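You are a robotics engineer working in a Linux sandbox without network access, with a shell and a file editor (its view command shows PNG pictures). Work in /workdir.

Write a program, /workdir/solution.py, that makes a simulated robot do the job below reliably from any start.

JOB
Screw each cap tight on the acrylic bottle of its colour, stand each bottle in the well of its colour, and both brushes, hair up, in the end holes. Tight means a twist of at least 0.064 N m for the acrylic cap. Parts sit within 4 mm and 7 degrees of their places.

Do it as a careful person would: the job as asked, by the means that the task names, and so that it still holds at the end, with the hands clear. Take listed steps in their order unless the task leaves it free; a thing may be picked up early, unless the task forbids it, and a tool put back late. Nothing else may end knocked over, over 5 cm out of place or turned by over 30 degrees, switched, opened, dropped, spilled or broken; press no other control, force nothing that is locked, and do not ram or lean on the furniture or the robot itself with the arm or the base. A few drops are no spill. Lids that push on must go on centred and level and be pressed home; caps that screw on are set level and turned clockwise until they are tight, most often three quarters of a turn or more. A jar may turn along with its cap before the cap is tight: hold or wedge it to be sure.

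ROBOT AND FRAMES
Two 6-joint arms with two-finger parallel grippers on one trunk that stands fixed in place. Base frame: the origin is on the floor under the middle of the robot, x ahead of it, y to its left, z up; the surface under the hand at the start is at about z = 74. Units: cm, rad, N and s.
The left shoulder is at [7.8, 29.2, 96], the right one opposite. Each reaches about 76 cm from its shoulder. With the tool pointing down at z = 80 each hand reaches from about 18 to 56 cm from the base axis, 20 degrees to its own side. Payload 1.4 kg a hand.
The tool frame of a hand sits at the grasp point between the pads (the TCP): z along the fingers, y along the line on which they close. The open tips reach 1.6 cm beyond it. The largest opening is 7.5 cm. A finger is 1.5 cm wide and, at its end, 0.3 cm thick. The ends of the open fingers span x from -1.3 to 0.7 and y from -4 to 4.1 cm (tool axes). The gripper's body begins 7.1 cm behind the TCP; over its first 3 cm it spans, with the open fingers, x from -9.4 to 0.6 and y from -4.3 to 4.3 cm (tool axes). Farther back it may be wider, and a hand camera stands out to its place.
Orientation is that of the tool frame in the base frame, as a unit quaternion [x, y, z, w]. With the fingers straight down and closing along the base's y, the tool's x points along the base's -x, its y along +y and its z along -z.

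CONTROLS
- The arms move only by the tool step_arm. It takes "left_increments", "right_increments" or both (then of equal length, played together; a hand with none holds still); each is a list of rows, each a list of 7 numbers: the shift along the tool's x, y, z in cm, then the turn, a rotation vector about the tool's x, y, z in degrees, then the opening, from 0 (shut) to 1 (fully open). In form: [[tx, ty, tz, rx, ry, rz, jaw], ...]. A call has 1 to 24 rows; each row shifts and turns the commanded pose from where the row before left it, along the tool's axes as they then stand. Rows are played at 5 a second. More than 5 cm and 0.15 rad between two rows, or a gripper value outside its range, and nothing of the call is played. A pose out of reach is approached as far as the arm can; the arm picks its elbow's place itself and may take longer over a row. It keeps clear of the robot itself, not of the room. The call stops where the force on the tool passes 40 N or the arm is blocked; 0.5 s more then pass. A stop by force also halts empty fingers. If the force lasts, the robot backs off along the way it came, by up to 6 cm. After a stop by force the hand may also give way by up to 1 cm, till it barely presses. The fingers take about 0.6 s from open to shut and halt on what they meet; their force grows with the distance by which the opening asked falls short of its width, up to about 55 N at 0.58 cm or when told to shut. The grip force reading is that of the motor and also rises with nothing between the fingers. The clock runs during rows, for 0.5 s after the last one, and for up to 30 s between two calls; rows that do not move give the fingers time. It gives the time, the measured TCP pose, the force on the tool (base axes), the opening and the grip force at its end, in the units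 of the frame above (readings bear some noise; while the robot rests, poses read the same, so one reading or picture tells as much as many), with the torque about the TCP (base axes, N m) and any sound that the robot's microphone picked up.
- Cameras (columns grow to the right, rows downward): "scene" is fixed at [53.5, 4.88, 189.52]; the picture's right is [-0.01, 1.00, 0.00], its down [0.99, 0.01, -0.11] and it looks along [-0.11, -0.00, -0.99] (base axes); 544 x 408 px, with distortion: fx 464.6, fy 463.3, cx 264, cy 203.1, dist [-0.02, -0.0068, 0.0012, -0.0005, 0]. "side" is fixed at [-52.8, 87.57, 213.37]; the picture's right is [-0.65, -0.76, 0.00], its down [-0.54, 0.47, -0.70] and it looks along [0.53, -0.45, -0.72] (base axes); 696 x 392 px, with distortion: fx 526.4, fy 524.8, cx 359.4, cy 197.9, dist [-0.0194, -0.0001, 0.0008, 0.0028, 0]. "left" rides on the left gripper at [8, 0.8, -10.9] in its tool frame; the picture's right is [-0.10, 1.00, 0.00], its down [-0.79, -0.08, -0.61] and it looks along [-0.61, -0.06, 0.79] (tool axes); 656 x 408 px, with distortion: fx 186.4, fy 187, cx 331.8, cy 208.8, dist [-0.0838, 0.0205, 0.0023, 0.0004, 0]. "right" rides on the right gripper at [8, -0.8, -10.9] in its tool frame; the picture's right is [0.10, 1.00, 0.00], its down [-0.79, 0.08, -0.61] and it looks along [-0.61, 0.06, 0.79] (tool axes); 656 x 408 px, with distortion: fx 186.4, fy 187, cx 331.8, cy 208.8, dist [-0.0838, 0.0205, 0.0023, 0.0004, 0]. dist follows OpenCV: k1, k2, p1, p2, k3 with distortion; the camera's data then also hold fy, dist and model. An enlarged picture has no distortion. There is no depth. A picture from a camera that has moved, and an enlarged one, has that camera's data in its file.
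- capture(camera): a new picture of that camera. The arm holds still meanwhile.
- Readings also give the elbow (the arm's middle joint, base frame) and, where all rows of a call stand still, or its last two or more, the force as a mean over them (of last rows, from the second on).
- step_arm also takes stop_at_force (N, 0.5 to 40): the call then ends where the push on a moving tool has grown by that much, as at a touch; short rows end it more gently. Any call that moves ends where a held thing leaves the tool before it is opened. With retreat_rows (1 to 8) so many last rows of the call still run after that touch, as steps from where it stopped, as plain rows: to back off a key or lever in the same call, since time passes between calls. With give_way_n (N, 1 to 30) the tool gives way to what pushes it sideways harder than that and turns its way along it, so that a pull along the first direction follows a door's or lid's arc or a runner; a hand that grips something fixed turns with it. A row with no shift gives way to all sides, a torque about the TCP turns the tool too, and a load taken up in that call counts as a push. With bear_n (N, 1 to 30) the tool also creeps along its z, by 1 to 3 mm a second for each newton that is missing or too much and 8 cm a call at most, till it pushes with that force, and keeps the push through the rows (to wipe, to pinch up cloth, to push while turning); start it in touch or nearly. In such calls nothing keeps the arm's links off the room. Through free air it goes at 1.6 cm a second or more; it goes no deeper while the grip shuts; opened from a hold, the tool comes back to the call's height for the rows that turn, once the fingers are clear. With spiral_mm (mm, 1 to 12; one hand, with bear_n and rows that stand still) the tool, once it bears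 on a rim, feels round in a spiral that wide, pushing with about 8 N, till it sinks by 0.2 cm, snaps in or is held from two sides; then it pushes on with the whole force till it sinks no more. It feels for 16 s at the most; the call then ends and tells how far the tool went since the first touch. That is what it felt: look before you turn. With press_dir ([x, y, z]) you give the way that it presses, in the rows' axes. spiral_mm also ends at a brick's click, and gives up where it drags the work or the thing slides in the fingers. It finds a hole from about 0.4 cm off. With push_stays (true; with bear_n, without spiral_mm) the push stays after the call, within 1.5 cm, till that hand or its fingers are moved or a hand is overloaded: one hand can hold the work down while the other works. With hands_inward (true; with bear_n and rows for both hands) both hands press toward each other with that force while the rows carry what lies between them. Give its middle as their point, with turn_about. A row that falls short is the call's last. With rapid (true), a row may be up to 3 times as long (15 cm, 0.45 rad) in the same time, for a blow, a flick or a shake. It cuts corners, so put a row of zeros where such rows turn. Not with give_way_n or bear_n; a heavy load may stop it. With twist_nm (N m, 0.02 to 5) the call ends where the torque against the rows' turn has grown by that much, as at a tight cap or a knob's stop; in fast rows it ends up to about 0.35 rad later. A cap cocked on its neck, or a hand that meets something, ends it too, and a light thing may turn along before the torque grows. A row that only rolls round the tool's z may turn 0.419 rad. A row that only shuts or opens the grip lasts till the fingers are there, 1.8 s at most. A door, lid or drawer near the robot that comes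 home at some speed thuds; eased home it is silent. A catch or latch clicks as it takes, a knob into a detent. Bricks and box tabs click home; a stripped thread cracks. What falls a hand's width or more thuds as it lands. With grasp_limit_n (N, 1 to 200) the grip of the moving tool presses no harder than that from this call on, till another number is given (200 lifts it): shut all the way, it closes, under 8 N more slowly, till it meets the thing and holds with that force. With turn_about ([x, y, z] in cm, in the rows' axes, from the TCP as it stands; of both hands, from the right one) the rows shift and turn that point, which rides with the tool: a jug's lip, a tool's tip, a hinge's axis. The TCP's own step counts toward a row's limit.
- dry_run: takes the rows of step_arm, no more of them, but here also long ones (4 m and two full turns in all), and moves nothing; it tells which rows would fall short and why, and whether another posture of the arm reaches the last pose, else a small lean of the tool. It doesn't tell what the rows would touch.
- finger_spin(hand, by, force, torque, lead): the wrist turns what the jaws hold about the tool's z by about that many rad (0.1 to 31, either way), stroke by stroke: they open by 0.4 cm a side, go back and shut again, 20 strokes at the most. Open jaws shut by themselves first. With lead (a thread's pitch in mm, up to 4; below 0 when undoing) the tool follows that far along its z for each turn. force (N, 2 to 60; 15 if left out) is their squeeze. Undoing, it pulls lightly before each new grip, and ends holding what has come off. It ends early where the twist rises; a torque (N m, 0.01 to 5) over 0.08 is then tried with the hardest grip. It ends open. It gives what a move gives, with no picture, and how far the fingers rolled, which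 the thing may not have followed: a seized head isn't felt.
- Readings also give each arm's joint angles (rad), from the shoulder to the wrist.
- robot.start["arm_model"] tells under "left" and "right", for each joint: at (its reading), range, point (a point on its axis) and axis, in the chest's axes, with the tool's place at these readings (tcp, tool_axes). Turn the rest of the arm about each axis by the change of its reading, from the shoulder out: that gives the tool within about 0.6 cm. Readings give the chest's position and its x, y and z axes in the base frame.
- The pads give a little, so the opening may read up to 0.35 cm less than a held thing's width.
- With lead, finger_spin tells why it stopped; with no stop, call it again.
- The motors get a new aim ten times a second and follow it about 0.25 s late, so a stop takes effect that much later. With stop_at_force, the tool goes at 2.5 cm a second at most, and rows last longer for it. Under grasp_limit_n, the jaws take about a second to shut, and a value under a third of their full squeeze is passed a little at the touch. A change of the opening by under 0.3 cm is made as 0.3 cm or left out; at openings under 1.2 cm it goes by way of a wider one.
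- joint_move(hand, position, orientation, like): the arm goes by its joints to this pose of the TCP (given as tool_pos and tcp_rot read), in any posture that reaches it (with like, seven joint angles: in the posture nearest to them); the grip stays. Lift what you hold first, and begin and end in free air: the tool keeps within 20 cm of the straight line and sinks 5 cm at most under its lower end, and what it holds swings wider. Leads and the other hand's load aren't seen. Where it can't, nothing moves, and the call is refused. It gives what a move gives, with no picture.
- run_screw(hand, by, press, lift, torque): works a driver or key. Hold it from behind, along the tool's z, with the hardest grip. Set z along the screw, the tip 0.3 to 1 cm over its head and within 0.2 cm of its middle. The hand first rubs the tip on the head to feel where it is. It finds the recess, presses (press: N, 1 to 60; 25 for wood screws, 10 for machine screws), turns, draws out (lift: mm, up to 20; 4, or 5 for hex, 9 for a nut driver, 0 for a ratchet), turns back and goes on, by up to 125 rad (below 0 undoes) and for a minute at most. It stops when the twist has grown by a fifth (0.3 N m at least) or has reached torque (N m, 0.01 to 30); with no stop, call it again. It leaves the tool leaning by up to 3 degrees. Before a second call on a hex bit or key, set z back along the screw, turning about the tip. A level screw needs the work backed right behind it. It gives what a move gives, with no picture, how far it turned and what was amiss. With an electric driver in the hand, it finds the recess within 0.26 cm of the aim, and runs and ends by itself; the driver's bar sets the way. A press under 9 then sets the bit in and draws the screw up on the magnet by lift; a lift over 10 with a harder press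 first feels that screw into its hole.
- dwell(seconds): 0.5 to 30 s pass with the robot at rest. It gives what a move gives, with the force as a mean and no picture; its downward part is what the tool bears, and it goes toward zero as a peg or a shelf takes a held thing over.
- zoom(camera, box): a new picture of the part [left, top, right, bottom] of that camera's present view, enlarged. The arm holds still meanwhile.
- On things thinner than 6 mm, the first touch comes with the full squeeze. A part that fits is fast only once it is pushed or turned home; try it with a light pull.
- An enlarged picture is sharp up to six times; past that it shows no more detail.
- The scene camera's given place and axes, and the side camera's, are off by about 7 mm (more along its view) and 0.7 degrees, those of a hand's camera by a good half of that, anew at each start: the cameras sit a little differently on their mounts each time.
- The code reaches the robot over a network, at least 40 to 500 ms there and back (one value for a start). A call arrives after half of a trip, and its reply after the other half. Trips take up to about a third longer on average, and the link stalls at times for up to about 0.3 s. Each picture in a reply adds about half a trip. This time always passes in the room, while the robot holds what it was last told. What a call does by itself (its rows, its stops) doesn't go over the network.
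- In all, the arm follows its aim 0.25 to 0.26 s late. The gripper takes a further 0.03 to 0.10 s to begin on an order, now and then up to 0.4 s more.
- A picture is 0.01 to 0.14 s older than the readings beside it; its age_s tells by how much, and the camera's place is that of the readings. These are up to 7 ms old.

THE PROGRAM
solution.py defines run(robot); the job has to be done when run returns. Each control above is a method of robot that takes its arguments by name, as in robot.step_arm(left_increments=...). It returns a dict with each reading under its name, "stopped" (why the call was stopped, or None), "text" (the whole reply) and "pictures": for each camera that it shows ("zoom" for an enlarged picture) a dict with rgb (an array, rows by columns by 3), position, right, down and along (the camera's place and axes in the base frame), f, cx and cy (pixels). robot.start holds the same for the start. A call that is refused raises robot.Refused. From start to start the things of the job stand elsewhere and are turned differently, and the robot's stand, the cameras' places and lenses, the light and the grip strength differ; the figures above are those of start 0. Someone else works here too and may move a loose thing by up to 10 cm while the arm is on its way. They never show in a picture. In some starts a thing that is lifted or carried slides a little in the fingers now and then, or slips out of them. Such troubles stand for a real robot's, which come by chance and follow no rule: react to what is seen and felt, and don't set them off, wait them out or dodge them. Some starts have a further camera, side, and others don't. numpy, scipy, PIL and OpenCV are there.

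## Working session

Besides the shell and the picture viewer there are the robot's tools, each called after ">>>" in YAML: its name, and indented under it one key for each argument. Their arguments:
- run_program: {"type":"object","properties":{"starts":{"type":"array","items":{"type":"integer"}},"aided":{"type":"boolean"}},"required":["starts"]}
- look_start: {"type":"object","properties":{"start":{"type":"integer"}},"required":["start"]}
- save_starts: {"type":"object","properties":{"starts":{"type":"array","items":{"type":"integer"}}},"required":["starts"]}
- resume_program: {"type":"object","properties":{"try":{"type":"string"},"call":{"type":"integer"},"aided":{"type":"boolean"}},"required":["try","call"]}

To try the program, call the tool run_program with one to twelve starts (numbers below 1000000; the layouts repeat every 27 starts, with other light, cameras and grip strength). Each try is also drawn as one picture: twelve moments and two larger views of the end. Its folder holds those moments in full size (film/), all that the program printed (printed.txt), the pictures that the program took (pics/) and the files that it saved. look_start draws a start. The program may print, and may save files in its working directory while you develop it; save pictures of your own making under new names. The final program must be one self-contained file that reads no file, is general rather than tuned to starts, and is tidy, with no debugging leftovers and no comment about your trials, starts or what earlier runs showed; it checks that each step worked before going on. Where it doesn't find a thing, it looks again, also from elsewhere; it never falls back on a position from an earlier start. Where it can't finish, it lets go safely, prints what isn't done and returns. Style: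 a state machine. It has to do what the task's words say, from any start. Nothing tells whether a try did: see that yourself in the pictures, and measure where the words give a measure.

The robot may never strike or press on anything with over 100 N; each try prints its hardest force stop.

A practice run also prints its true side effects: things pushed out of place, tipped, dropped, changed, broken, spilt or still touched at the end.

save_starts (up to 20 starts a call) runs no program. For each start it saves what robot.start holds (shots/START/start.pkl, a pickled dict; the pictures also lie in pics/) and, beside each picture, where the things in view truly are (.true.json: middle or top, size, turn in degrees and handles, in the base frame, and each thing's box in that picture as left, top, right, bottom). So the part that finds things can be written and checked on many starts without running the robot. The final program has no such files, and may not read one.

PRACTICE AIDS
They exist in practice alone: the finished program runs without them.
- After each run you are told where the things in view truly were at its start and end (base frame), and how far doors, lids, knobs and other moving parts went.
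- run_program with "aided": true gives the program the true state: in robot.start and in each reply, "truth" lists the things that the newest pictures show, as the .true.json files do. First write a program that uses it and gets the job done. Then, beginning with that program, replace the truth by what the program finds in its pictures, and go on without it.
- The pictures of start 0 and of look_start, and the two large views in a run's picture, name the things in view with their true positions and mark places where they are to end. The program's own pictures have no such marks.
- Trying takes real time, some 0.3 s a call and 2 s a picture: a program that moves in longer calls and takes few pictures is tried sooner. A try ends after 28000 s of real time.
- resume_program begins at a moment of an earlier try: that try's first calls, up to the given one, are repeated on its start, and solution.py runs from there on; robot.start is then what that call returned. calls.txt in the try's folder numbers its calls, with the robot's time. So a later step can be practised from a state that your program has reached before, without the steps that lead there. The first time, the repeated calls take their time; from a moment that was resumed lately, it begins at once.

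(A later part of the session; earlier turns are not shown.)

```bash
cd /workdir && wc -l parts/* && cat parts/00_head* parts/10_geometry* parts/20_pictures*
```

```text
   17 parts/00_head.py
  144 parts/10_geometry.py
  182 parts/20_pictures.py
  108 parts/30_stand.py
  243 parts/40_arm.py
  151 parts/50_things.py
  138 parts/60_scene.py
  235 parts/70_planning.py
  249 parts/80_finding.py
  133 parts/85_eyes.py
  189 parts/90_hands.py
  138 parts/95_job.py
 1927 total
"""Paint stand job."""
from dataclasses import dataclass, replace
from enum import Enum
from functools import cached_property
from itertools import chain

import cv2
import numpy as np
from scipy.optimize import least_squares
from scipy.spatial.transform import Rotation

TABLE_Z, BOARD_Z = 74.0, 74.6


class Trouble(Exception):
    """A step did not go as planned."""

# ---------------------------------------------------------------- geometry

UP = np.array([0.0, 0.0, 1.0])
TOOL_DOWN = np.diag([-1.0, 1.0, -1.0])


def unit(v):
    v = np.asarray(v, float)
    return v / np.maximum(np.linalg.norm(v, axis=-1, keepdims=True), 1e-9)


def dot(a, b):
    return (a * b).sum(-1)


def norm(v):
    return np.linalg.norm(v, axis=-1)


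def apply(rotation, v):
    return (rotation @ np.asarray(v, float)[..., None])[..., 0]


def inverse(rotation):
    return np.swapaxes(rotation, -1, -2)


def about(axis, angle):
    """Rotations by the given angles about axis 0, 1 or 2."""
    c, s = np.cos(angle), np.sin(angle)
    i, j = (axis + 1) % 3, (axis + 2) % 3
    out = np.zeros(np.shape(angle) + (3, 3))
    out[..., axis, axis] = 1
    out[..., i, i] = out[..., j, j] = c
    out[..., i, j], out[..., j, i] = -s, s
    return out


def from_vector(v):
    return Rotation.from_rotvec(v).as_matrix()


def to_vector(rotation):
    return Rotation.from_matrix(rotation).as_rotvec()


def angle_between(a, b):
    return np.arctan2(norm(np.cross(a, b)), dot(a, b))


def turn_onto(a, b):
    """The shortest rotation that takes direction a to direction b."""
    return from_vector(unit(np.cross(a, b)) * angle_between(a, b)[..., None])


def across(axis):
    """Two unit vectors at right angles to an axis and to each other."""
    first = unit(np.cross(axis, np.where(np.abs(axis[..., 2:]) > 0.9, [1.0, 0, 0], UP)))
    return first, np.cross(axis, first)


def tool_axes(heading, lean):
    """Tool axes with level jaws, leaning from straight down toward a heading."""
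    return about(2, heading) @ about(1, -np.asarray(lean, float)) @ TOOL_DOWN


def grid(*ranges):
    """All combinations of the given values, one array for each range."""
    return [a.ravel() for a in np.meshgrid(*ranges, indexing="ij")]


def cube(centre, half):
    return centre + np.stack(grid(*[[-half, half]] * 3), 1)


def degrees(first, last, step):
    return np.radians(np.arange(first, last + step / 2, step))


@dataclass(eq=False)
class Solid:
    """A box, or a cylinder about its third axis, with half its sizes."""
    centre: np.ndarray
    axes: np.ndarray
    half: np.ndarray
    round: bool = False

    def distance(self, points):
        """No more than the distance of the points from the solid; negative inside it."""
        x, y, z = np.moveaxis(np.abs((points - self.centre) @ self.axes), -1, 0)
        if self.round:
            return np.maximum(np.sqrt(x * x + y * y) - self.half[0], z - self.half[2])
        return np.maximum(np.maximum(x - self.half[0], y - self.half[1]), z - self.half[2])


# -------------------------------------------------------------- kinematics

JOINT_LOW = np.array([-2.583, -1.536, 0.40, -1.536, 0.25, -2.059])
JOINT_HIGH = np.array([3.019, 2.059, 3.054, 1.536, 2.89, 2.059])
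SHOULDER_OUT, UPPER_ARM, WRIST_LINK = 2.0, 26.4, 7.4
FOREARM = np.array([24.5, 0.0, 6.0])
WRIST_TO_TCP = np.array([4.4, 0.0, 16.63])


def arm_root(side):
    return np.array([6.0, 30.0 * side, 96.0])


def forward(side, q):
    """The ideal arm: TCP, tool axes, and the places of shoulder, elbow and both wrist joints."""
    q = np.moveaxis(np.asarray(q, float), -1, 0)
    plane = about(2, -side * q[0])
    shoulder = arm_root(side) + apply(plane, [SHOULDER_OUT, 0, 0])
    elbow = shoulder + apply(plane @ about(1, q[1]), [0, 0, UPPER_ARM])
    pitch = elbow + apply(plane @ about(1, q[1] + q[2] - np.pi / 2), FOREARM)
    link = plane @ about(1, q[1] + q[2] + q[3] - np.pi)
    wrist = pitch + apply(link, [0, 0, -WRIST_LINK])
    axes = link @ about(0, side * (q[4] - np.pi / 2)) @ about(2, side * q[5]) @ TOOL_DOWN
    return wrist + apply(axes, WRIST_TO_TCP), axes, (shoulder, elbow, pitch, wrist)


def backward(side, tcp, axes):
    """Joint angles of the ideal arm for a tool pose; NaN where it is too far away."""
    wrist = tcp - apply(axes, WRIST_TO_TCP) - arm_root(side)
    heading = np.arctan2(wrist[..., 1], wrist[..., 0])
    m = about(2, -heading) @ axes @ TOOL_DOWN
    swing = np.arcsin(np.clip(-m[..., 1, 2], -1, 1))
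    pitch = np.arctan2(m[..., 0, 2], m[..., 2, 2])
    roll = np.arctan2(m[..., 1, 0], m[..., 1, 1])
    out = np.hypot(wrist[..., 0], wrist[..., 1]) - SHOULDER_OUT + WRIST_LINK * np.sin(pitch)
    high = wrist[..., 2] + WRIST_LINK * np.cos(pitch)
    forearm = norm(FOREARM)
    cosine = (out ** 2 + high ** 2 - UPPER_ARM ** 2 - forearm ** 2) / (2 * UPPER_ARM * forearm)
    bend = np.arccos(np.where(np.abs(cosine) <= 1, cosine, np.nan))
    shoulder = np.arctan2(out, high) - np.arctan2(forearm * np.sin(bend), UPPER_ARM + forearm * cosine)
    elbow = bend + np.arctan2(FOREARM[2], FOREARM[0])
    return np.stack([-side * heading, shoulder, elbow, pitch + np.pi - shoulder - elbow,
                     side * swing + np.pi / 2, side * roll], -1)


def joint_room(q):
    """How far the nearest joint is from its end; negative where a pose can't be reached."""
    return np.nan_to_num(np.minimum(q - JOINT_LOW, JOINT_HIGH - q).min(-1), nan=-1.0)

# ---------------------------------------------------------------- pictures

BROWN = np.array([0.2, -0.3])


class View:
    """A picture together with the best known pose of its camera."""

    def __init__(self, picture, place=None, axes=None):
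        self.rgb = picture["rgb"]
        self.size = np.array(self.rgb.shape[1::-1])
        self.focal = np.array([picture["f"], picture.get("fy", picture["f"])])
        self.centre = np.array([picture["cx"], picture["cy"]])
        self.dist = picture.get("dist")
        self.stated_place = np.array(picture["position"], float)
        self.stated_axes = Rotation.from_matrix(
            np.stack([picture["right"], picture["down"], picture["along"]], 1)).as_matrix()
        self.place = self.stated_place if place is None else place
        self.axes = self.stated_axes if axes is None else axes
        self.hidden = None              # a mask of what the hand's own fingers cover
        self.covariance = None          # of the camera's turn and shift, once landmarks have fixed them

    def project(self, points):
        local = (points - self.place) @ self.axes
        xy = local[..., :2] / np.maximum(local[..., 2:], 0.1)
        if self.dist is not None:
            k1, k2, p1, p2 = self.dist[:4]
            x, y = xy[..., 0], xy[..., 1]
            rr = np.minimum(x * x + y * y, 9.0)
            radial = 1 + k1 * rr + k2 * rr * rr
            xy = np.stack([x * radial + 2 * p1 * x * y + p2 * (rr + 2 * x * x),
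                           y * radial + 2 * p2 * x * y + p1 * (rr + 2 * y * y)], -1)
        return self.centre + self.focal * xy

    def on_level(self, pixels, z):
        """Where the rays through pixels of an undistorted picture meet the level z."""
        xy = (np.asarray(pixels, float) - self.centre) / self.focal
        rays = np.concatenate([xy, np.ones_like(xy[..., :1])], -1) @ self.axes.T
        return self.place + rays * (z - self.place[2]) / np.minimum(rays[..., 2:], -1e-3)

    def shows(self, pixels, border=2):
        inside = np.all((pixels >= border) & (pixels <= self.size - 1 - border), -1)
        return inside if self.hidden is None else inside & (sample(self.hidden, pixels) < 0.5)

    def scale_at(self, point):
        """Pixels to the centimetre at a point."""
        return self.focal[0] / max((point - self.place) @ self.axes[:, 2], 1.0)

    def smooth(self, blur):
        return cv2.GaussianBlur(np.sqrt(self.rgb.astype(np.float32) + 4), (0, 0), blur)

    @cached_property
    def softened(self):
        return self.smooth(1.1)

    @cached_property
    def edge_field(self):
        """The doubled angle of the edges' normals, as vectors that are short where there is no edge."""
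        image = self.smooth(2.0)
        gx, gy = cv2.Sobel(image, -1, 1, 0) / 8, cv2.Sobel(image, -1, 0, 1) / 8
        xx, xy, yy = dot(gx, gx), dot(gx, gy), dot(gy, gy)
        return cv2.GaussianBlur(np.stack([xx - yy, 2 * xy], 2) / (xx + yy + 0.004)[..., None], (0, 0), 1.5)

    @cached_property
    def tint(self):
        """Colour, regardless of brightness, as a vector from the brown of board and table."""
        red, green, blue = np.moveaxis(np.log(cv2.GaussianBlur(self.rgb.astype(np.float32), (0, 0), 1) + 8), 2, 0)
        chroma = np.stack([red - green, blue - (red + green) / 2], 2)
        brown = np.vstack([BROWN, chroma[norm(chroma - BROWN) < 0.3]])
        return chroma - np.median(brown, axis=0).astype(np.float32)


def sample(image, pixels):
    """Interpolated values of an image at an array of pixel positions."""
    flat = np.clip(np.asarray(pixels, np.float32).reshape(-1, 2), -1e4, 1e4)
    padded = np.concatenate([flat, np.zeros((-len(flat) % 256, 2), np.float32)]).reshape(-1, 256, 2)
    values = cv2.remap(image, padded, None, cv2.INTER_LINEAR, borderMode=cv2.BORDER_REPLICATE)
    return values.reshape((-1,) + image.shape[2:])[:len(flat)].reshape(np.shape(pixels)[:-1] + image.shape[2:])


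def project_edges(view, points, tangents):
    """Pixels of edge points and the normals of the edges there."""
    pixels = view.project(points)
    along = unit(view.project(points + 0.01 * tangents) - pixels)
    return pixels, np.stack([-along[..., 1], along[..., 0]], -1)


def nearest_edges(image, pixels, normals, reach):
    """For each pixel, the offset along its normal to a clear nearby edge, and whether there is one."""
    steps = np.arange(-reach - 1.5, reach + 1.51, 0.5)
    profile = sample(image, pixels[:, None] + steps[:, None] * normals[:, None])
    slope = norm(profile[:, 2:] - profile[:, :-2])
    before, middle, after, steps = slope[:, :-2], slope[:, 1:-1], slope[:, 2:], steps[2:-2]
    peaks = (middle >= before) & (middle >= after)
    merit = np.minimum(middle, 0.6) * peaks * np.exp(-0.5 * (steps / (0.6 * reach)) ** 2)
    best = np.arange(len(pixels)), merit.argmax(1)
    curve = np.minimum(before[best] - 2 * middle[best] + after[best], -1e-6)
    return steps[best[1]] + 0.25 * (before[best] - after[best]) / curve, merit[best] > 0.07


def outline_merit(views, outline, trials):
    """For each set of parameters, how well an outline runs along the edges in the views, from -1 to 1."""
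    total, count = 0, 10
    for view in views:
        points, tangents, usable = outline(trials, view)
        pixels, n = project_edges(view, points, tangents)
        f, usable = sample(view.edge_field, pixels), usable & view.shows(pixels)
        agreement = f[..., 0] * (n[..., 0] ** 2 - n[..., 1] ** 2) + 2 * f[..., 1] * n[..., 0] * n[..., 1]
        total, count = total + (agreement * usable).sum(-1), count + usable.sum(-1)
    return total / np.maximum(count, 0.8 * np.median(count))


def search_outline(views, outline, guess, spread, rng, count=3000):
    """Coarse random search for the parameters at which an outline lies along edges in the views."""
    trials = guess + spread * rng.normal(size=(count, len(guess)))
    trials[0], keep = guess, max(count // 250, 4)
    for shrink in (0.25, 0.16, 0.1, 0.07, 0.045, 0.0):
        merits = np.concatenate([outline_merit(views, outline, part)
                                 for part in np.array_split(trials, len(trials) // 400 + 1)])
        best = trials[np.argsort(-merits)[:keep]]
        trials = np.vstack([best, np.repeat(best, 30, 0) + shrink * spread * rng.normal(size=(30 * keep, len(guess)))])
    return best[0]


@dataclass
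class Fit:
    values: np.ndarray
    covariance: np.ndarray
    shown: np.ndarray       # for each view, how many points of the outline it shows
    matched: np.ndarray     # and how many of them lie on edges

    def count(self):
        return self.matched.sum()

    def share(self):
        return self.matched.sum() / max(self.shown.sum(), 1)


def fit_outline(views, outline, guess, spread, reaches=(8, 5, 3, 3), prior=None, slack=None):
    """Refine the parameters of an outline on the edges in views, each of which may be off by a slack in pixels."""
    size, shifts = len(guess), np.zeros(2 * len(views))
    values, prior = np.append(guess, shifts), np.append(guess if prior is None else prior, shifts)
    spread = np.append(spread, shifts + 1e-3 if slack is None else np.repeat(slack, 2))
    nudges = np.vstack([np.zeros(len(values)), 1e-3 * np.eye(len(values))])

    def drawn(values, number):
        pixels = views[number].project(outline(values[:size] + nudges[:size + 1, :size], views[number])[0])
        moved = (values + nudges)[:, None, size + 2 * number:size + 2 * number + 2]
        return np.concatenate([pixels, np.repeat(pixels[:1], len(shifts), 0)]) + moved

    for reach in reaches:
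        targets, shown = [], []
        for number, view in enumerate(views):
            points, tangents, usable = outline(values[:size], view)
            pixels, normals = drawn(values, number)[0], project_edges(view, points, tangents)[1]
            usable = usable & view.shows(pixels, 4)
            offsets, found = nearest_edges(view.softened, pixels, normals, reach)
            targets.append((pixels + offsets[:, None] * normals, normals, usable & found))
            shown.append(usable.sum())
        for _ in range(4):
            misses = [dot(drawn(values, number) - edges, normals)[:, used]
                      for number, (edges, normals, used) in enumerate(targets)]
            errors, *nudged = np.concatenate(misses, 1)
            slopes = (nudged - errors).T / 1e-3
            weighted = slopes / (1 + (errors / (0.25 * reach)) ** 2)[:, None]
            information = weighted.T @ slopes + np.diag(1 / spread ** 2)
            values = values - np.linalg.solve(information, weighted.T @ errors + (values - prior) / spread ** 2)
    return Fit(values[:size], np.linalg.inv(information)[:size, :size], np.array(shown),
               np.array([(np.abs(miss[0]) < 1.3).sum() for miss in misses]))


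def straight_edge(start, end, count):
    start, end = np.array(start, float), np.array(end, float)
    parts = 0.07 + 0.86 * (np.arange(count)[:, None] + 0.5) / count
    return start + parts * (end - start), np.tile(unit(end - start), (count, 1))


def level_circle(centre, radius, count):
    a = np.arange(count) * 2 * np.pi / count
    out = np.stack([np.cos(a), np.sin(a), 0 * a], 1)
    return np.array(centre) + radius * out, np.cross(UP, out)
```

```bash
cd /workdir && cat parts/30_stand* parts/40_arm*
```

```text
# ------------------------------------------------------------------- stand

# The stand's own frame: x across it and away from the colour marks, y along it, z up from its foot.
STAND_HALF = np.array([3.2, 16.8])
DECK_HEIGHT, POST_HEIGHT, POST_INSIDE = 3.2, 6.6, 13.8
WELL_RADIUS, HOLE_RADIUS, ROW_X, HOLE_Y = 1.8, 0.54, 0.4, 15.3
WELL_FLOOR, HOLE_FLOOR = 0.6, 0.6
WELL_YS = 5.4 * np.arange(-2, 3)
MARK_XS, MARK_ZS, MARK_HALF = (-2.86, -1.78), (1.32, 2.72), 1.495


def stand_edges():
    """Points on the stand's edges, with their tangents and the normals of their faces."""
    edges = []

    def frame(corners, counts, normal):
        for i in range(4):
            edges.append(straight_edge(corners[i], corners[(i + 1) % 4], counts[i % 2]) + (normal,))

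    side, end = STAND_HALF
    for y in WELL_YS:
        low, high = y - MARK_HALF, y + MARK_HALF
        edges.append(level_circle([ROW_X, y, DECK_HEIGHT], WELL_RADIUS, 24) + (UP,))
        frame([[x, b, DECK_HEIGHT] for x, b in zip(np.repeat(MARK_XS, 2), (low, high, high, low))], (4, 3), UP)
        frame([[-side, b, z] for z, b in zip(np.repeat(MARK_ZS, 2), (low, high, high, low))], (4, 3), [-1, 0, 0])
    for s in (-1, 1):
        edges.append(level_circle([ROW_X, s * HOLE_Y, POST_HEIGHT], HOLE_RADIUS, 16) + (UP,))
        frame([[x, s * y, POST_HEIGHT] for x, y in ((-side, POST_INSIDE), (side, POST_INSIDE), (side, end),
                                                    (-side, end))], (10, 6), UP)
        edges.append(straight_edge([s * side, -13, DECK_HEIGHT], [s * side, 13, DECK_HEIGHT], 24) + (UP,))
    return (np.vstack([e[0] for e in edges]), np.vstack([e[1] for e in edges]),
            np.vstack([np.tile(e[2], (len(e[0]), 1)) for e in edges]))


class Stand:
    POINTS, TANGENTS, NORMALS = stand_edges()

    def __init__(self, x, y, yaw, z=BOARD_Z):
        self.origin, self.yaw, self.axes = np.array([x, y, z]), yaw, about(2, yaw)

    def at(self, local):
        return self.origin + np.asarray(local, float) @ self.axes.T

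    def local(self, points):
        return (points - self.origin) @ self.axes

    def corners(self, margin):
        x, y = STAND_HALF + margin
        return self.at(np.stack(grid([-x, x], [-y, y], [0, POST_HEIGHT]), 1))

    def solids(self):
        side, end = STAND_HALF
        posts = [([0, way * (POST_INSIDE + end) / 2, POST_HEIGHT / 2], [side, (end - POST_INSIDE) / 2, POST_HEIGHT / 2])
                 for way in (-1, 1)]
        return [Solid(self.at(centre), self.axes, np.array(half))
                for centre, half in posts + [([0, 0, DECK_HEIGHT / 2], [side, end, DECK_HEIGHT / 2])]]

    def edges(self, eye):
        """Points on the edges that face an eye, and their tangents."""
        facing = dot(unit(self.local(eye) - self.POINTS), self.NORMALS) > 0.2
        return self.at(self.POINTS[facing]), self.TANGENTS[facing] @ self.axes.T

    def wells(self):
        return self.at(np.stack(grid(ROW_X, WELL_YS, WELL_FLOOR), 1))

    def holes(self):
        return self.at(np.stack(grid(ROW_X, [-HOLE_Y, HOLE_Y], HOLE_FLOOR), 1))

    def hues(self, views):
        """The colours of the marks at the wells, as directions of tint."""
        marks = self.at(np.stack(grid(np.mean(MARK_XS), WELL_YS, DECK_HEIGHT), 1))
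        tints = [np.where(view.shows(view.project(marks))[:, None], sample(view.tint, view.project(marks)), np.nan)
                 for view in views]
        return unit(np.nanmedian(tints, axis=0))

    def slips(self):
        """Shifts by one well, which leave the stand looking much the same."""
        return WELL_YS[1:4, None] * self.axes[:, 1]


def stand_candidates(view):
    """Likely poses of the stand, from a map of the view at the height of its deck."""
    cell = 0.4
    xs, ys = np.arange(0, 100, cell), np.arange(-75, 75, cell)
    ground = np.stack(np.meshgrid(xs, ys, [BOARD_Z + DECK_HEIGHT], indexing="ij"), -1)[:, :, 0]
    chart = sample(view.smooth(max(0.3, 0.35 * cell * view.scale_at(ground[125, 187]))), view.project(ground))
    chart = np.log(chart[..., 0])
    span = np.arange(-50, 51) * cell
    u, v = np.meshgrid(span, span, indexing="ij")
    found = []
    for yaw in degrees(-88, 90, 2):
        x, y = u * np.cos(yaw) + v * np.sin(yaw), v * np.cos(yaw) - u * np.sin(yaw)
        wood = (np.abs(x) < STAND_HALF[0]) & (np.abs(y) < STAND_HALF[1])
        wells = np.hypot(x[..., None], y[..., None] - WELL_YS).min(-1) < WELL_RADIUS
        around = (np.abs(x) < STAND_HALF[0] + 2) & (np.abs(y) < STAND_HALF[1] + 2) & ~wood
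        web = wood & ~wells & (np.abs(x) < 1.5)
        responses = [cv2.filter2D(chart, -1, (bright / bright.sum() - dark / dark.sum()).astype(np.float32))
                     for bright, dark in ((wood & ~wells, around & (x > 0)), (wood & ~wells, around & (x < 0)),
                                          (2 * web, wells))]
        merit = np.minimum(np.minimum(*responses[:2]), 2 * responses[2]) + responses[2]
        i, j = np.unravel_index(merit.argmax(), merit.shape)
        found.append((merit[i, j], xs[i], ys[j], yaw))
    chosen = []
    for _, x, y, yaw in sorted(found, reverse=True):
        if all(np.hypot(x - a, y - b) > 2.5 or abs(yaw - c) > 0.15 for a, b, c in chosen):
            chosen.append((x, y, yaw))
    return [Stand(*pose) for pose in chosen[:4]]

# -------------------------------------------------------------------- arms

FULL_GAP = 7.5
JOINT_FRICTION = np.array([0.002, 0.004, 0.002, 0.009, 0.008, 0.010])    # rad by which a joint trails its aim
JOINT_SLACK = np.array([0.001, 0.0015, 0.002, 0.003, 0.003, 0.005])      # rad that count as arrived
JOINT_STIFFNESS = np.array([320, 320, 320, 25, 25, 25]) * 100.0          # N cm / rad

# A finger in tool axes, level by level: z, its edge toward -x, its thickness.
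FINGER = np.array([(1.6, -0.6, 0.3), (0.9, -1.2, 0.47), (0.1, -1.9, 0.66), (-0.9, -2.8, 0.9), (-2.2, -4.0, 1.5),
                   (-3.8, -5.5, 2.3), (-5.1, -9.6, 2.8)])
FINGER_FRONT = 0.65
FINGER_BALLS = np.array([(x, way * thick / 2, z - 0.3 * thick, thick / 2) for z, back, thick in FINGER
                         for x in np.linspace(back + thick / 2, FINGER_FRONT - thick / 2,
                                              int((FINGER_FRONT - back) / (0.5 + thick / 2)) + 2)
                         for way in (-1, 1)])
HAND_BALLS = np.array([(x, y, -7.3, 1.8) for x in (-8.3, -5.7, -3.1, -0.5) for y in (-3.3, -1.1, 1.1, 3.3)]
                      + [(-4.4, 0, -10.5, 3.6), (-8.3, 0, -9.6, 2.2), (-4.4, 0, -13.5, 3.6), (-4.4, 0, -16.6, 4.6),
                         (0.5, 0, -12.3, 1.6), (3, 0, -12.3, 1.6), (5.5, 0, -12.3, 1.6), (8.7, 0, -11.8, 2.9)])


class Camera:
    """One of the robot's cameras. `pose_of` corrects the stated pose of its pictures."""

    def __init__(self, robot, name):
        self.robot, self.name = robot, name
        self.full = View(robot.start["pictures"][name])
        self.turn, self.shift = np.eye(3), np.zeros(3)

    def pose_of(self, view):
        return view.stated_place + self.shift, self.turn @ view.stated_axes

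    def adopt(self, view):
        self.turn, self.shift = view.axes @ view.stated_axes.T, view.place - view.stated_place

    def look(self, points):
        """An enlarged picture that takes in the points."""
        self.full.place, self.full.axes = self.pose_of(self.full)
        size = self.full.size
        pixels = np.clip(self.full.project(points), 0, size)
        half = np.maximum(np.ptp(pixels, axis=0) / size, 1 / 6).max() * size / 2
        middle = np.clip((pixels.min(0) + pixels.max(0)) / 2, half, size - half)
        box = [int(round(v)) for v in np.concatenate([middle - half, middle + half])]
        view = View(self.robot.zoom(camera=self.name, box=box)["pictures"]["zoom"])
        view.place, view.axes = self.pose_of(view)
        return view


class HandCamera(Camera):
    def __init__(self, robot, arm):
        super().__init__(robot, arm.name)
        self.arm = arm
        tcp, axes, _ = forward(arm.side, arm.q)
        self.mount_place, self.mount_axes = (self.full.place - tcp) @ axes, axes.T @ self.full.axes

    def joints_of(self, view):
        axes = view.stated_axes @ self.mount_axes.T
        return backward(self.arm.side, view.stated_place - axes @ self.mount_place, axes)

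    def pose_at(self, q):
        tcp, axes = self.arm.pose(q)
        errors = self.arm.errors
        return (tcp + apply(axes, self.mount_place + errors[14:17]),
                axes @ from_vector(errors[11:14]) @ self.mount_axes)

    def pose_of(self, view):
        return self.pose_at(self.arm.q if view is self.full else self.joints_of(view))

    def look(self, points):
        """As for any camera, but with the arm at rest and the hand's own fingers masked."""
        self.arm.rest()
        view = super().look(points)
        tcp, axes = self.arm.pose()
        mask = np.zeros(view.rgb.shape[:2], np.uint8)
        finger = np.array([(x, self.arm.gap / 2 + y, z + 0.05) for z, back, thick in FINGER
                           for x in (back - 0.1, FINGER_FRONT + 0.1) for y in (-0.05, thick + 0.15)])
        palm = np.stack(grid([-9.6, 0.8], [-6, 6], [-5.6, -8]), 1)
        for part in (finger, finger * [1, -1, 1], palm):
            pixels = np.clip(view.project(tcp + part @ axes.T), -2e4, 2e4).astype(np.int32)
            cv2.fillConvexPoly(mask, cv2.convexHull(pixels), 1)
        view.hidden = mask.astype(np.float32)
        return view


class Arm:
    """One arm, with a model of how its true pose differs from its readings."""

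    # joint zeros, shift and tilt of the arm's foot, turn and shift of the hand camera, play of the wrist's joints
    USUAL_ERRORS = np.append(np.zeros(17), [0.004, 0.003])
    ERROR_SPREAD = np.repeat([0.02, 0.04, 1.5, 0.012, 0.004, 0.35, 0.0015], [3, 3, 3, 2, 3, 3, 2])
    VIEW_NOISE = np.diag(np.repeat([0.0018, 0.045], 3) ** 2)

    def __init__(self, robot, name):
        self.robot, self.name, self.side = robot, name, 1 if name == "left" else -1
        self.errors = self.USUAL_ERRORS
        self.read(robot.start)
        self.aim, self.opening = self.q, self.gap
        self.load = None                # what the hand holds, in tool axes
        self.moving, self.parked = False, False
        self.camera = HandCamera(robot, self)

    def read(self, reply):
        axes = Rotation.from_quat(reply[self.name + "_tcp_rot"]).as_matrix()
        self.q = backward(self.side, np.array(reply[self.name + "_tool_pos"]), axes)
        if np.isnan(self.q).any():
            self.q = np.delete(reply[self.name + "_joint angles"], 2)
        self.gap, self.force = reply[self.name + "_finger_gap"], np.array(reply[self.name + "_ft_force"])
        return reply

    def foot(self):
        return arm_root(self.side), from_vector(np.append(self.errors[9:11], 0)), self.errors[6:9]

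    def offsets(self, q):
        """True joint angles less their readings. The hand's weight takes up the play of the wrist."""
        pitch, swing, roll = q[..., 1] + q[..., 2] + q[..., 3] - np.pi, q[..., 4] - np.pi / 2, q[..., 5]
        below = WRIST_LINK + 5 * np.cos(swing) - 1.5 * np.sin(swing) * np.sin(roll)
        levers = np.stack([-below * np.sin(pitch) - 1.5 * np.cos(roll) * np.cos(pitch),
                           -np.cos(pitch) * (5 * np.sin(swing) + 1.5 * np.sin(roll) * np.cos(swing))], -1)
        return self.errors[:6] + self.errors[17:] * np.tanh(levers) @ np.eye(6)[3:5]

    def pose(self, q=None):
        """The true TCP and tool axes at joint readings."""
        q = self.q if q is None else q
        tcp, axes, _ = forward(self.side, q + self.offsets(q))
        root, tilt, shift = self.foot()
        return (tcp - root) @ tilt.T + root + shift, tilt @ axes

    def joints(self, tcp, axes):
        """The joint readings at which the tool truly has a pose."""
        root, tilt, shift = self.foot()
        q = backward(self.side, (tcp - shift - root) @ tilt + root, tilt.T @ axes)
        return q - self.offsets(q - self.errors[:6])

    def balls(self, q, gap, load=None):
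        """Centres and radii of balls that cover the hand, its load and the forearm."""
        fingers = FINGER_BALLS + np.sign(FINGER_BALLS) * [0, gap / 2, 0, 0]
        parts = np.vstack([fingers, HAND_BALLS] + ([] if load is None else [np.column_stack(load.balls())]))
        tcp, axes = self.pose(q)
        _, elbow, pitch, _ = (joint[..., None, :] for joint in forward(self.side, q)[2])
        forearm = pitch + np.linspace(0, 1, 6)[:, None] * (elbow - pitch)
        return (np.concatenate([tcp[..., None, :] + parts[:, :3] @ inverse(axes), forearm], -2),
                np.append(parts[:, 3], np.full(6, 5.0)))

    def load_solids(self):
        return [] if self.load is None else self.load.carried(*self.pose()).solids()

    def calibrate(self, views):
        """Fit the error model to views whose true camera poses are known; gives the misfit, 1 being usual."""
        q = np.array([self.camera.joints_of(v) for v in views])
        places, axes = np.array([v.place for v in views]), np.array([v.axes for v in views])
        weights = np.linalg.inv(np.linalg.cholesky([v.covariance + self.VIEW_NOISE for v in views]))

        def misfit(errors):
            self.errors = errors
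            place, turned = self.camera.pose_at(q)
            misses = np.column_stack([to_vector(turned @ inverse(axes)), place - places])
            return np.append(apply(weights, misses), (errors - self.USUAL_ERRORS) / self.ERROR_SPREAD)

        result = least_squares(misfit, self.errors, x_scale=self.ERROR_SPREAD, loss="soft_l1", f_scale=2.5)
        self.errors = result.x
        return np.sqrt(np.mean(result.fun[:6 * len(views)] ** 2))

    def anchor(self):
        """Set the commanded pose, which steps are counted from, to where the arm is."""
        self.aim = np.clip(self.q, JOINT_LOW + 0.01, JOINT_HIGH - 0.01)
        tcp, axes, _ = forward(self.side, self.aim)
        self.read(self.robot.joint_move(
            hand=self.name, position=tcp.tolist(), orientation=Rotation.from_matrix(axes).as_quat().tolist(),
            like=np.insert(self.aim, 2, 0).tolist()))

    def rest(self):
        if self.moving:
            self.read(self.robot.dwell(seconds=0.5))
        self.moving = False

    def send(self, aims, **options):
        """Play one row for each of at most 24 joint aims. Gives the reason if the call ended early."""
        tcp, axes, _ = forward(self.side, np.vstack([self.aim, aims]))
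        back = inverse(axes[:-1])
        rows = np.column_stack([apply(back, np.diff(tcp, axis=0)), np.degrees(to_vector(back @ axes[1:])),
                                np.full(len(aims), self.opening / FULL_GAP)])
        reply = self.read(self.robot.step_arm(**{self.name + "_increments": rows.tolist()}, **options))
        self.moving, self.parked = np.abs(rows[-2:, :6]).max() > 0, False
        stopped = reply["stopped"] or next((key for key in reply if "out of reach" in key), None)
        self.aim = self.q if stopped else aims[-1]
        return stopped

    def aims_along(self, path, stride, turn, push):
        """Aims for a path of joint angles, set ahead by the joints' friction and by their give under a push."""
        path = np.vstack([self.q, path])
        tcp, axes, _ = forward(self.side, path)
        cost = np.maximum(norm(np.diff(tcp, axis=0)) / stride,
                          norm(to_vector(inverse(axes[:-1]) @ axes[1:])) / turn)
        progress = np.concatenate([[0], np.cumsum(cost + 1e-6)])
        stations = np.linspace(0, progress[-1], int(progress[-1]) + 2)
        points = np.stack([np.interp(stations, progress, column) for column in path.T], 1)
        lead, aims = np.clip(self.aim - self.q, -JOINT_FRICTION, JOINT_FRICTION), []
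        for before, point in zip(points, points[1:]):
            keen = np.minimum(np.abs(point - before) / (0.5 * JOINT_SLACK), 1)
            lead = lead + keen * (JOINT_FRICTION * np.sign(point - before) - lead)
            aims.append(point + lead + self.give(point, push))
        return np.array(aims)

    def give(self, q, push):
        """How far the joints yield when the TCP pushes straight down with a force."""
        heights = forward(self.side, q + np.vstack([np.zeros(6), 1e-5 * np.eye(6)]))[0][:, 2]
        return -push * (heights[1:] - heights[0]) / 1e-5 / JOINT_STIFFNESS

    def follow(self, path, stride=3.0, push=0.0):
        aims = self.aims_along(path, stride, min(0.11, 0.06 * stride), push)
        aims = np.vstack([aims, np.tile(aims[-1], (2, 1))])
        for part in np.array_split(aims, (len(aims) - 1) // 24 + 1):
            stopped = self.send(part)
            if stopped:
                raise Trouble(f"the {self.name} arm was stopped: {stopped}")

    def glide(self, tcp, axes, stride=1.0, push=0.0):
        """Move straight to a pose; gives its joint angles."""
        first, turned = self.pose()
        parts = np.linspace(0, 1, 9)[1:, None]
        path = self.joints(first + parts * (tcp - first), from_vector(parts * to_vector(axes @ turned.T)) @ turned)
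        if joint_room(path).min() < 0:
            raise Trouble(f"the {self.name} arm can't reach that far")
        self.follow(path, stride, push)
        return path[-1]

    def settle(self, q, tolerance, point, tries=8):
        """Nudge the aim until a point of the tool rests where the joint angles q put it."""
        for attempt in range(tries):
            if self.miss(q, point) < tolerance * (1 + attempt / tries):
                break
            error = np.clip(q - self.q, -0.03, 0.03)
            way = np.sign(error)
            slack = np.maximum(0.7 * JOINT_FRICTION - (self.aim - self.q) * way, 0) * way
            self.send(np.tile(self.aim + np.where(np.abs(error) > JOINT_SLACK, 0.7 * error + slack, 0), (3, 1)))

    def miss(self, q, point):
        tcp, axes = self.pose(np.array([self.q, q]))
        shift = np.diff(tcp + apply(axes, point), axis=0)[0]
        return norm(shift * [1, 1, 0.5]) + max(0, 5 * norm(to_vector(axes[0] @ axes[1].T)) - 0.07)

    def grip(self, opening, force=None):
        self.opening = float(np.clip(opening, 0, FULL_GAP))
        self.send(np.tile(self.aim, (2, 1)), **({} if force is None else {"grasp_limit_n": force}))
```

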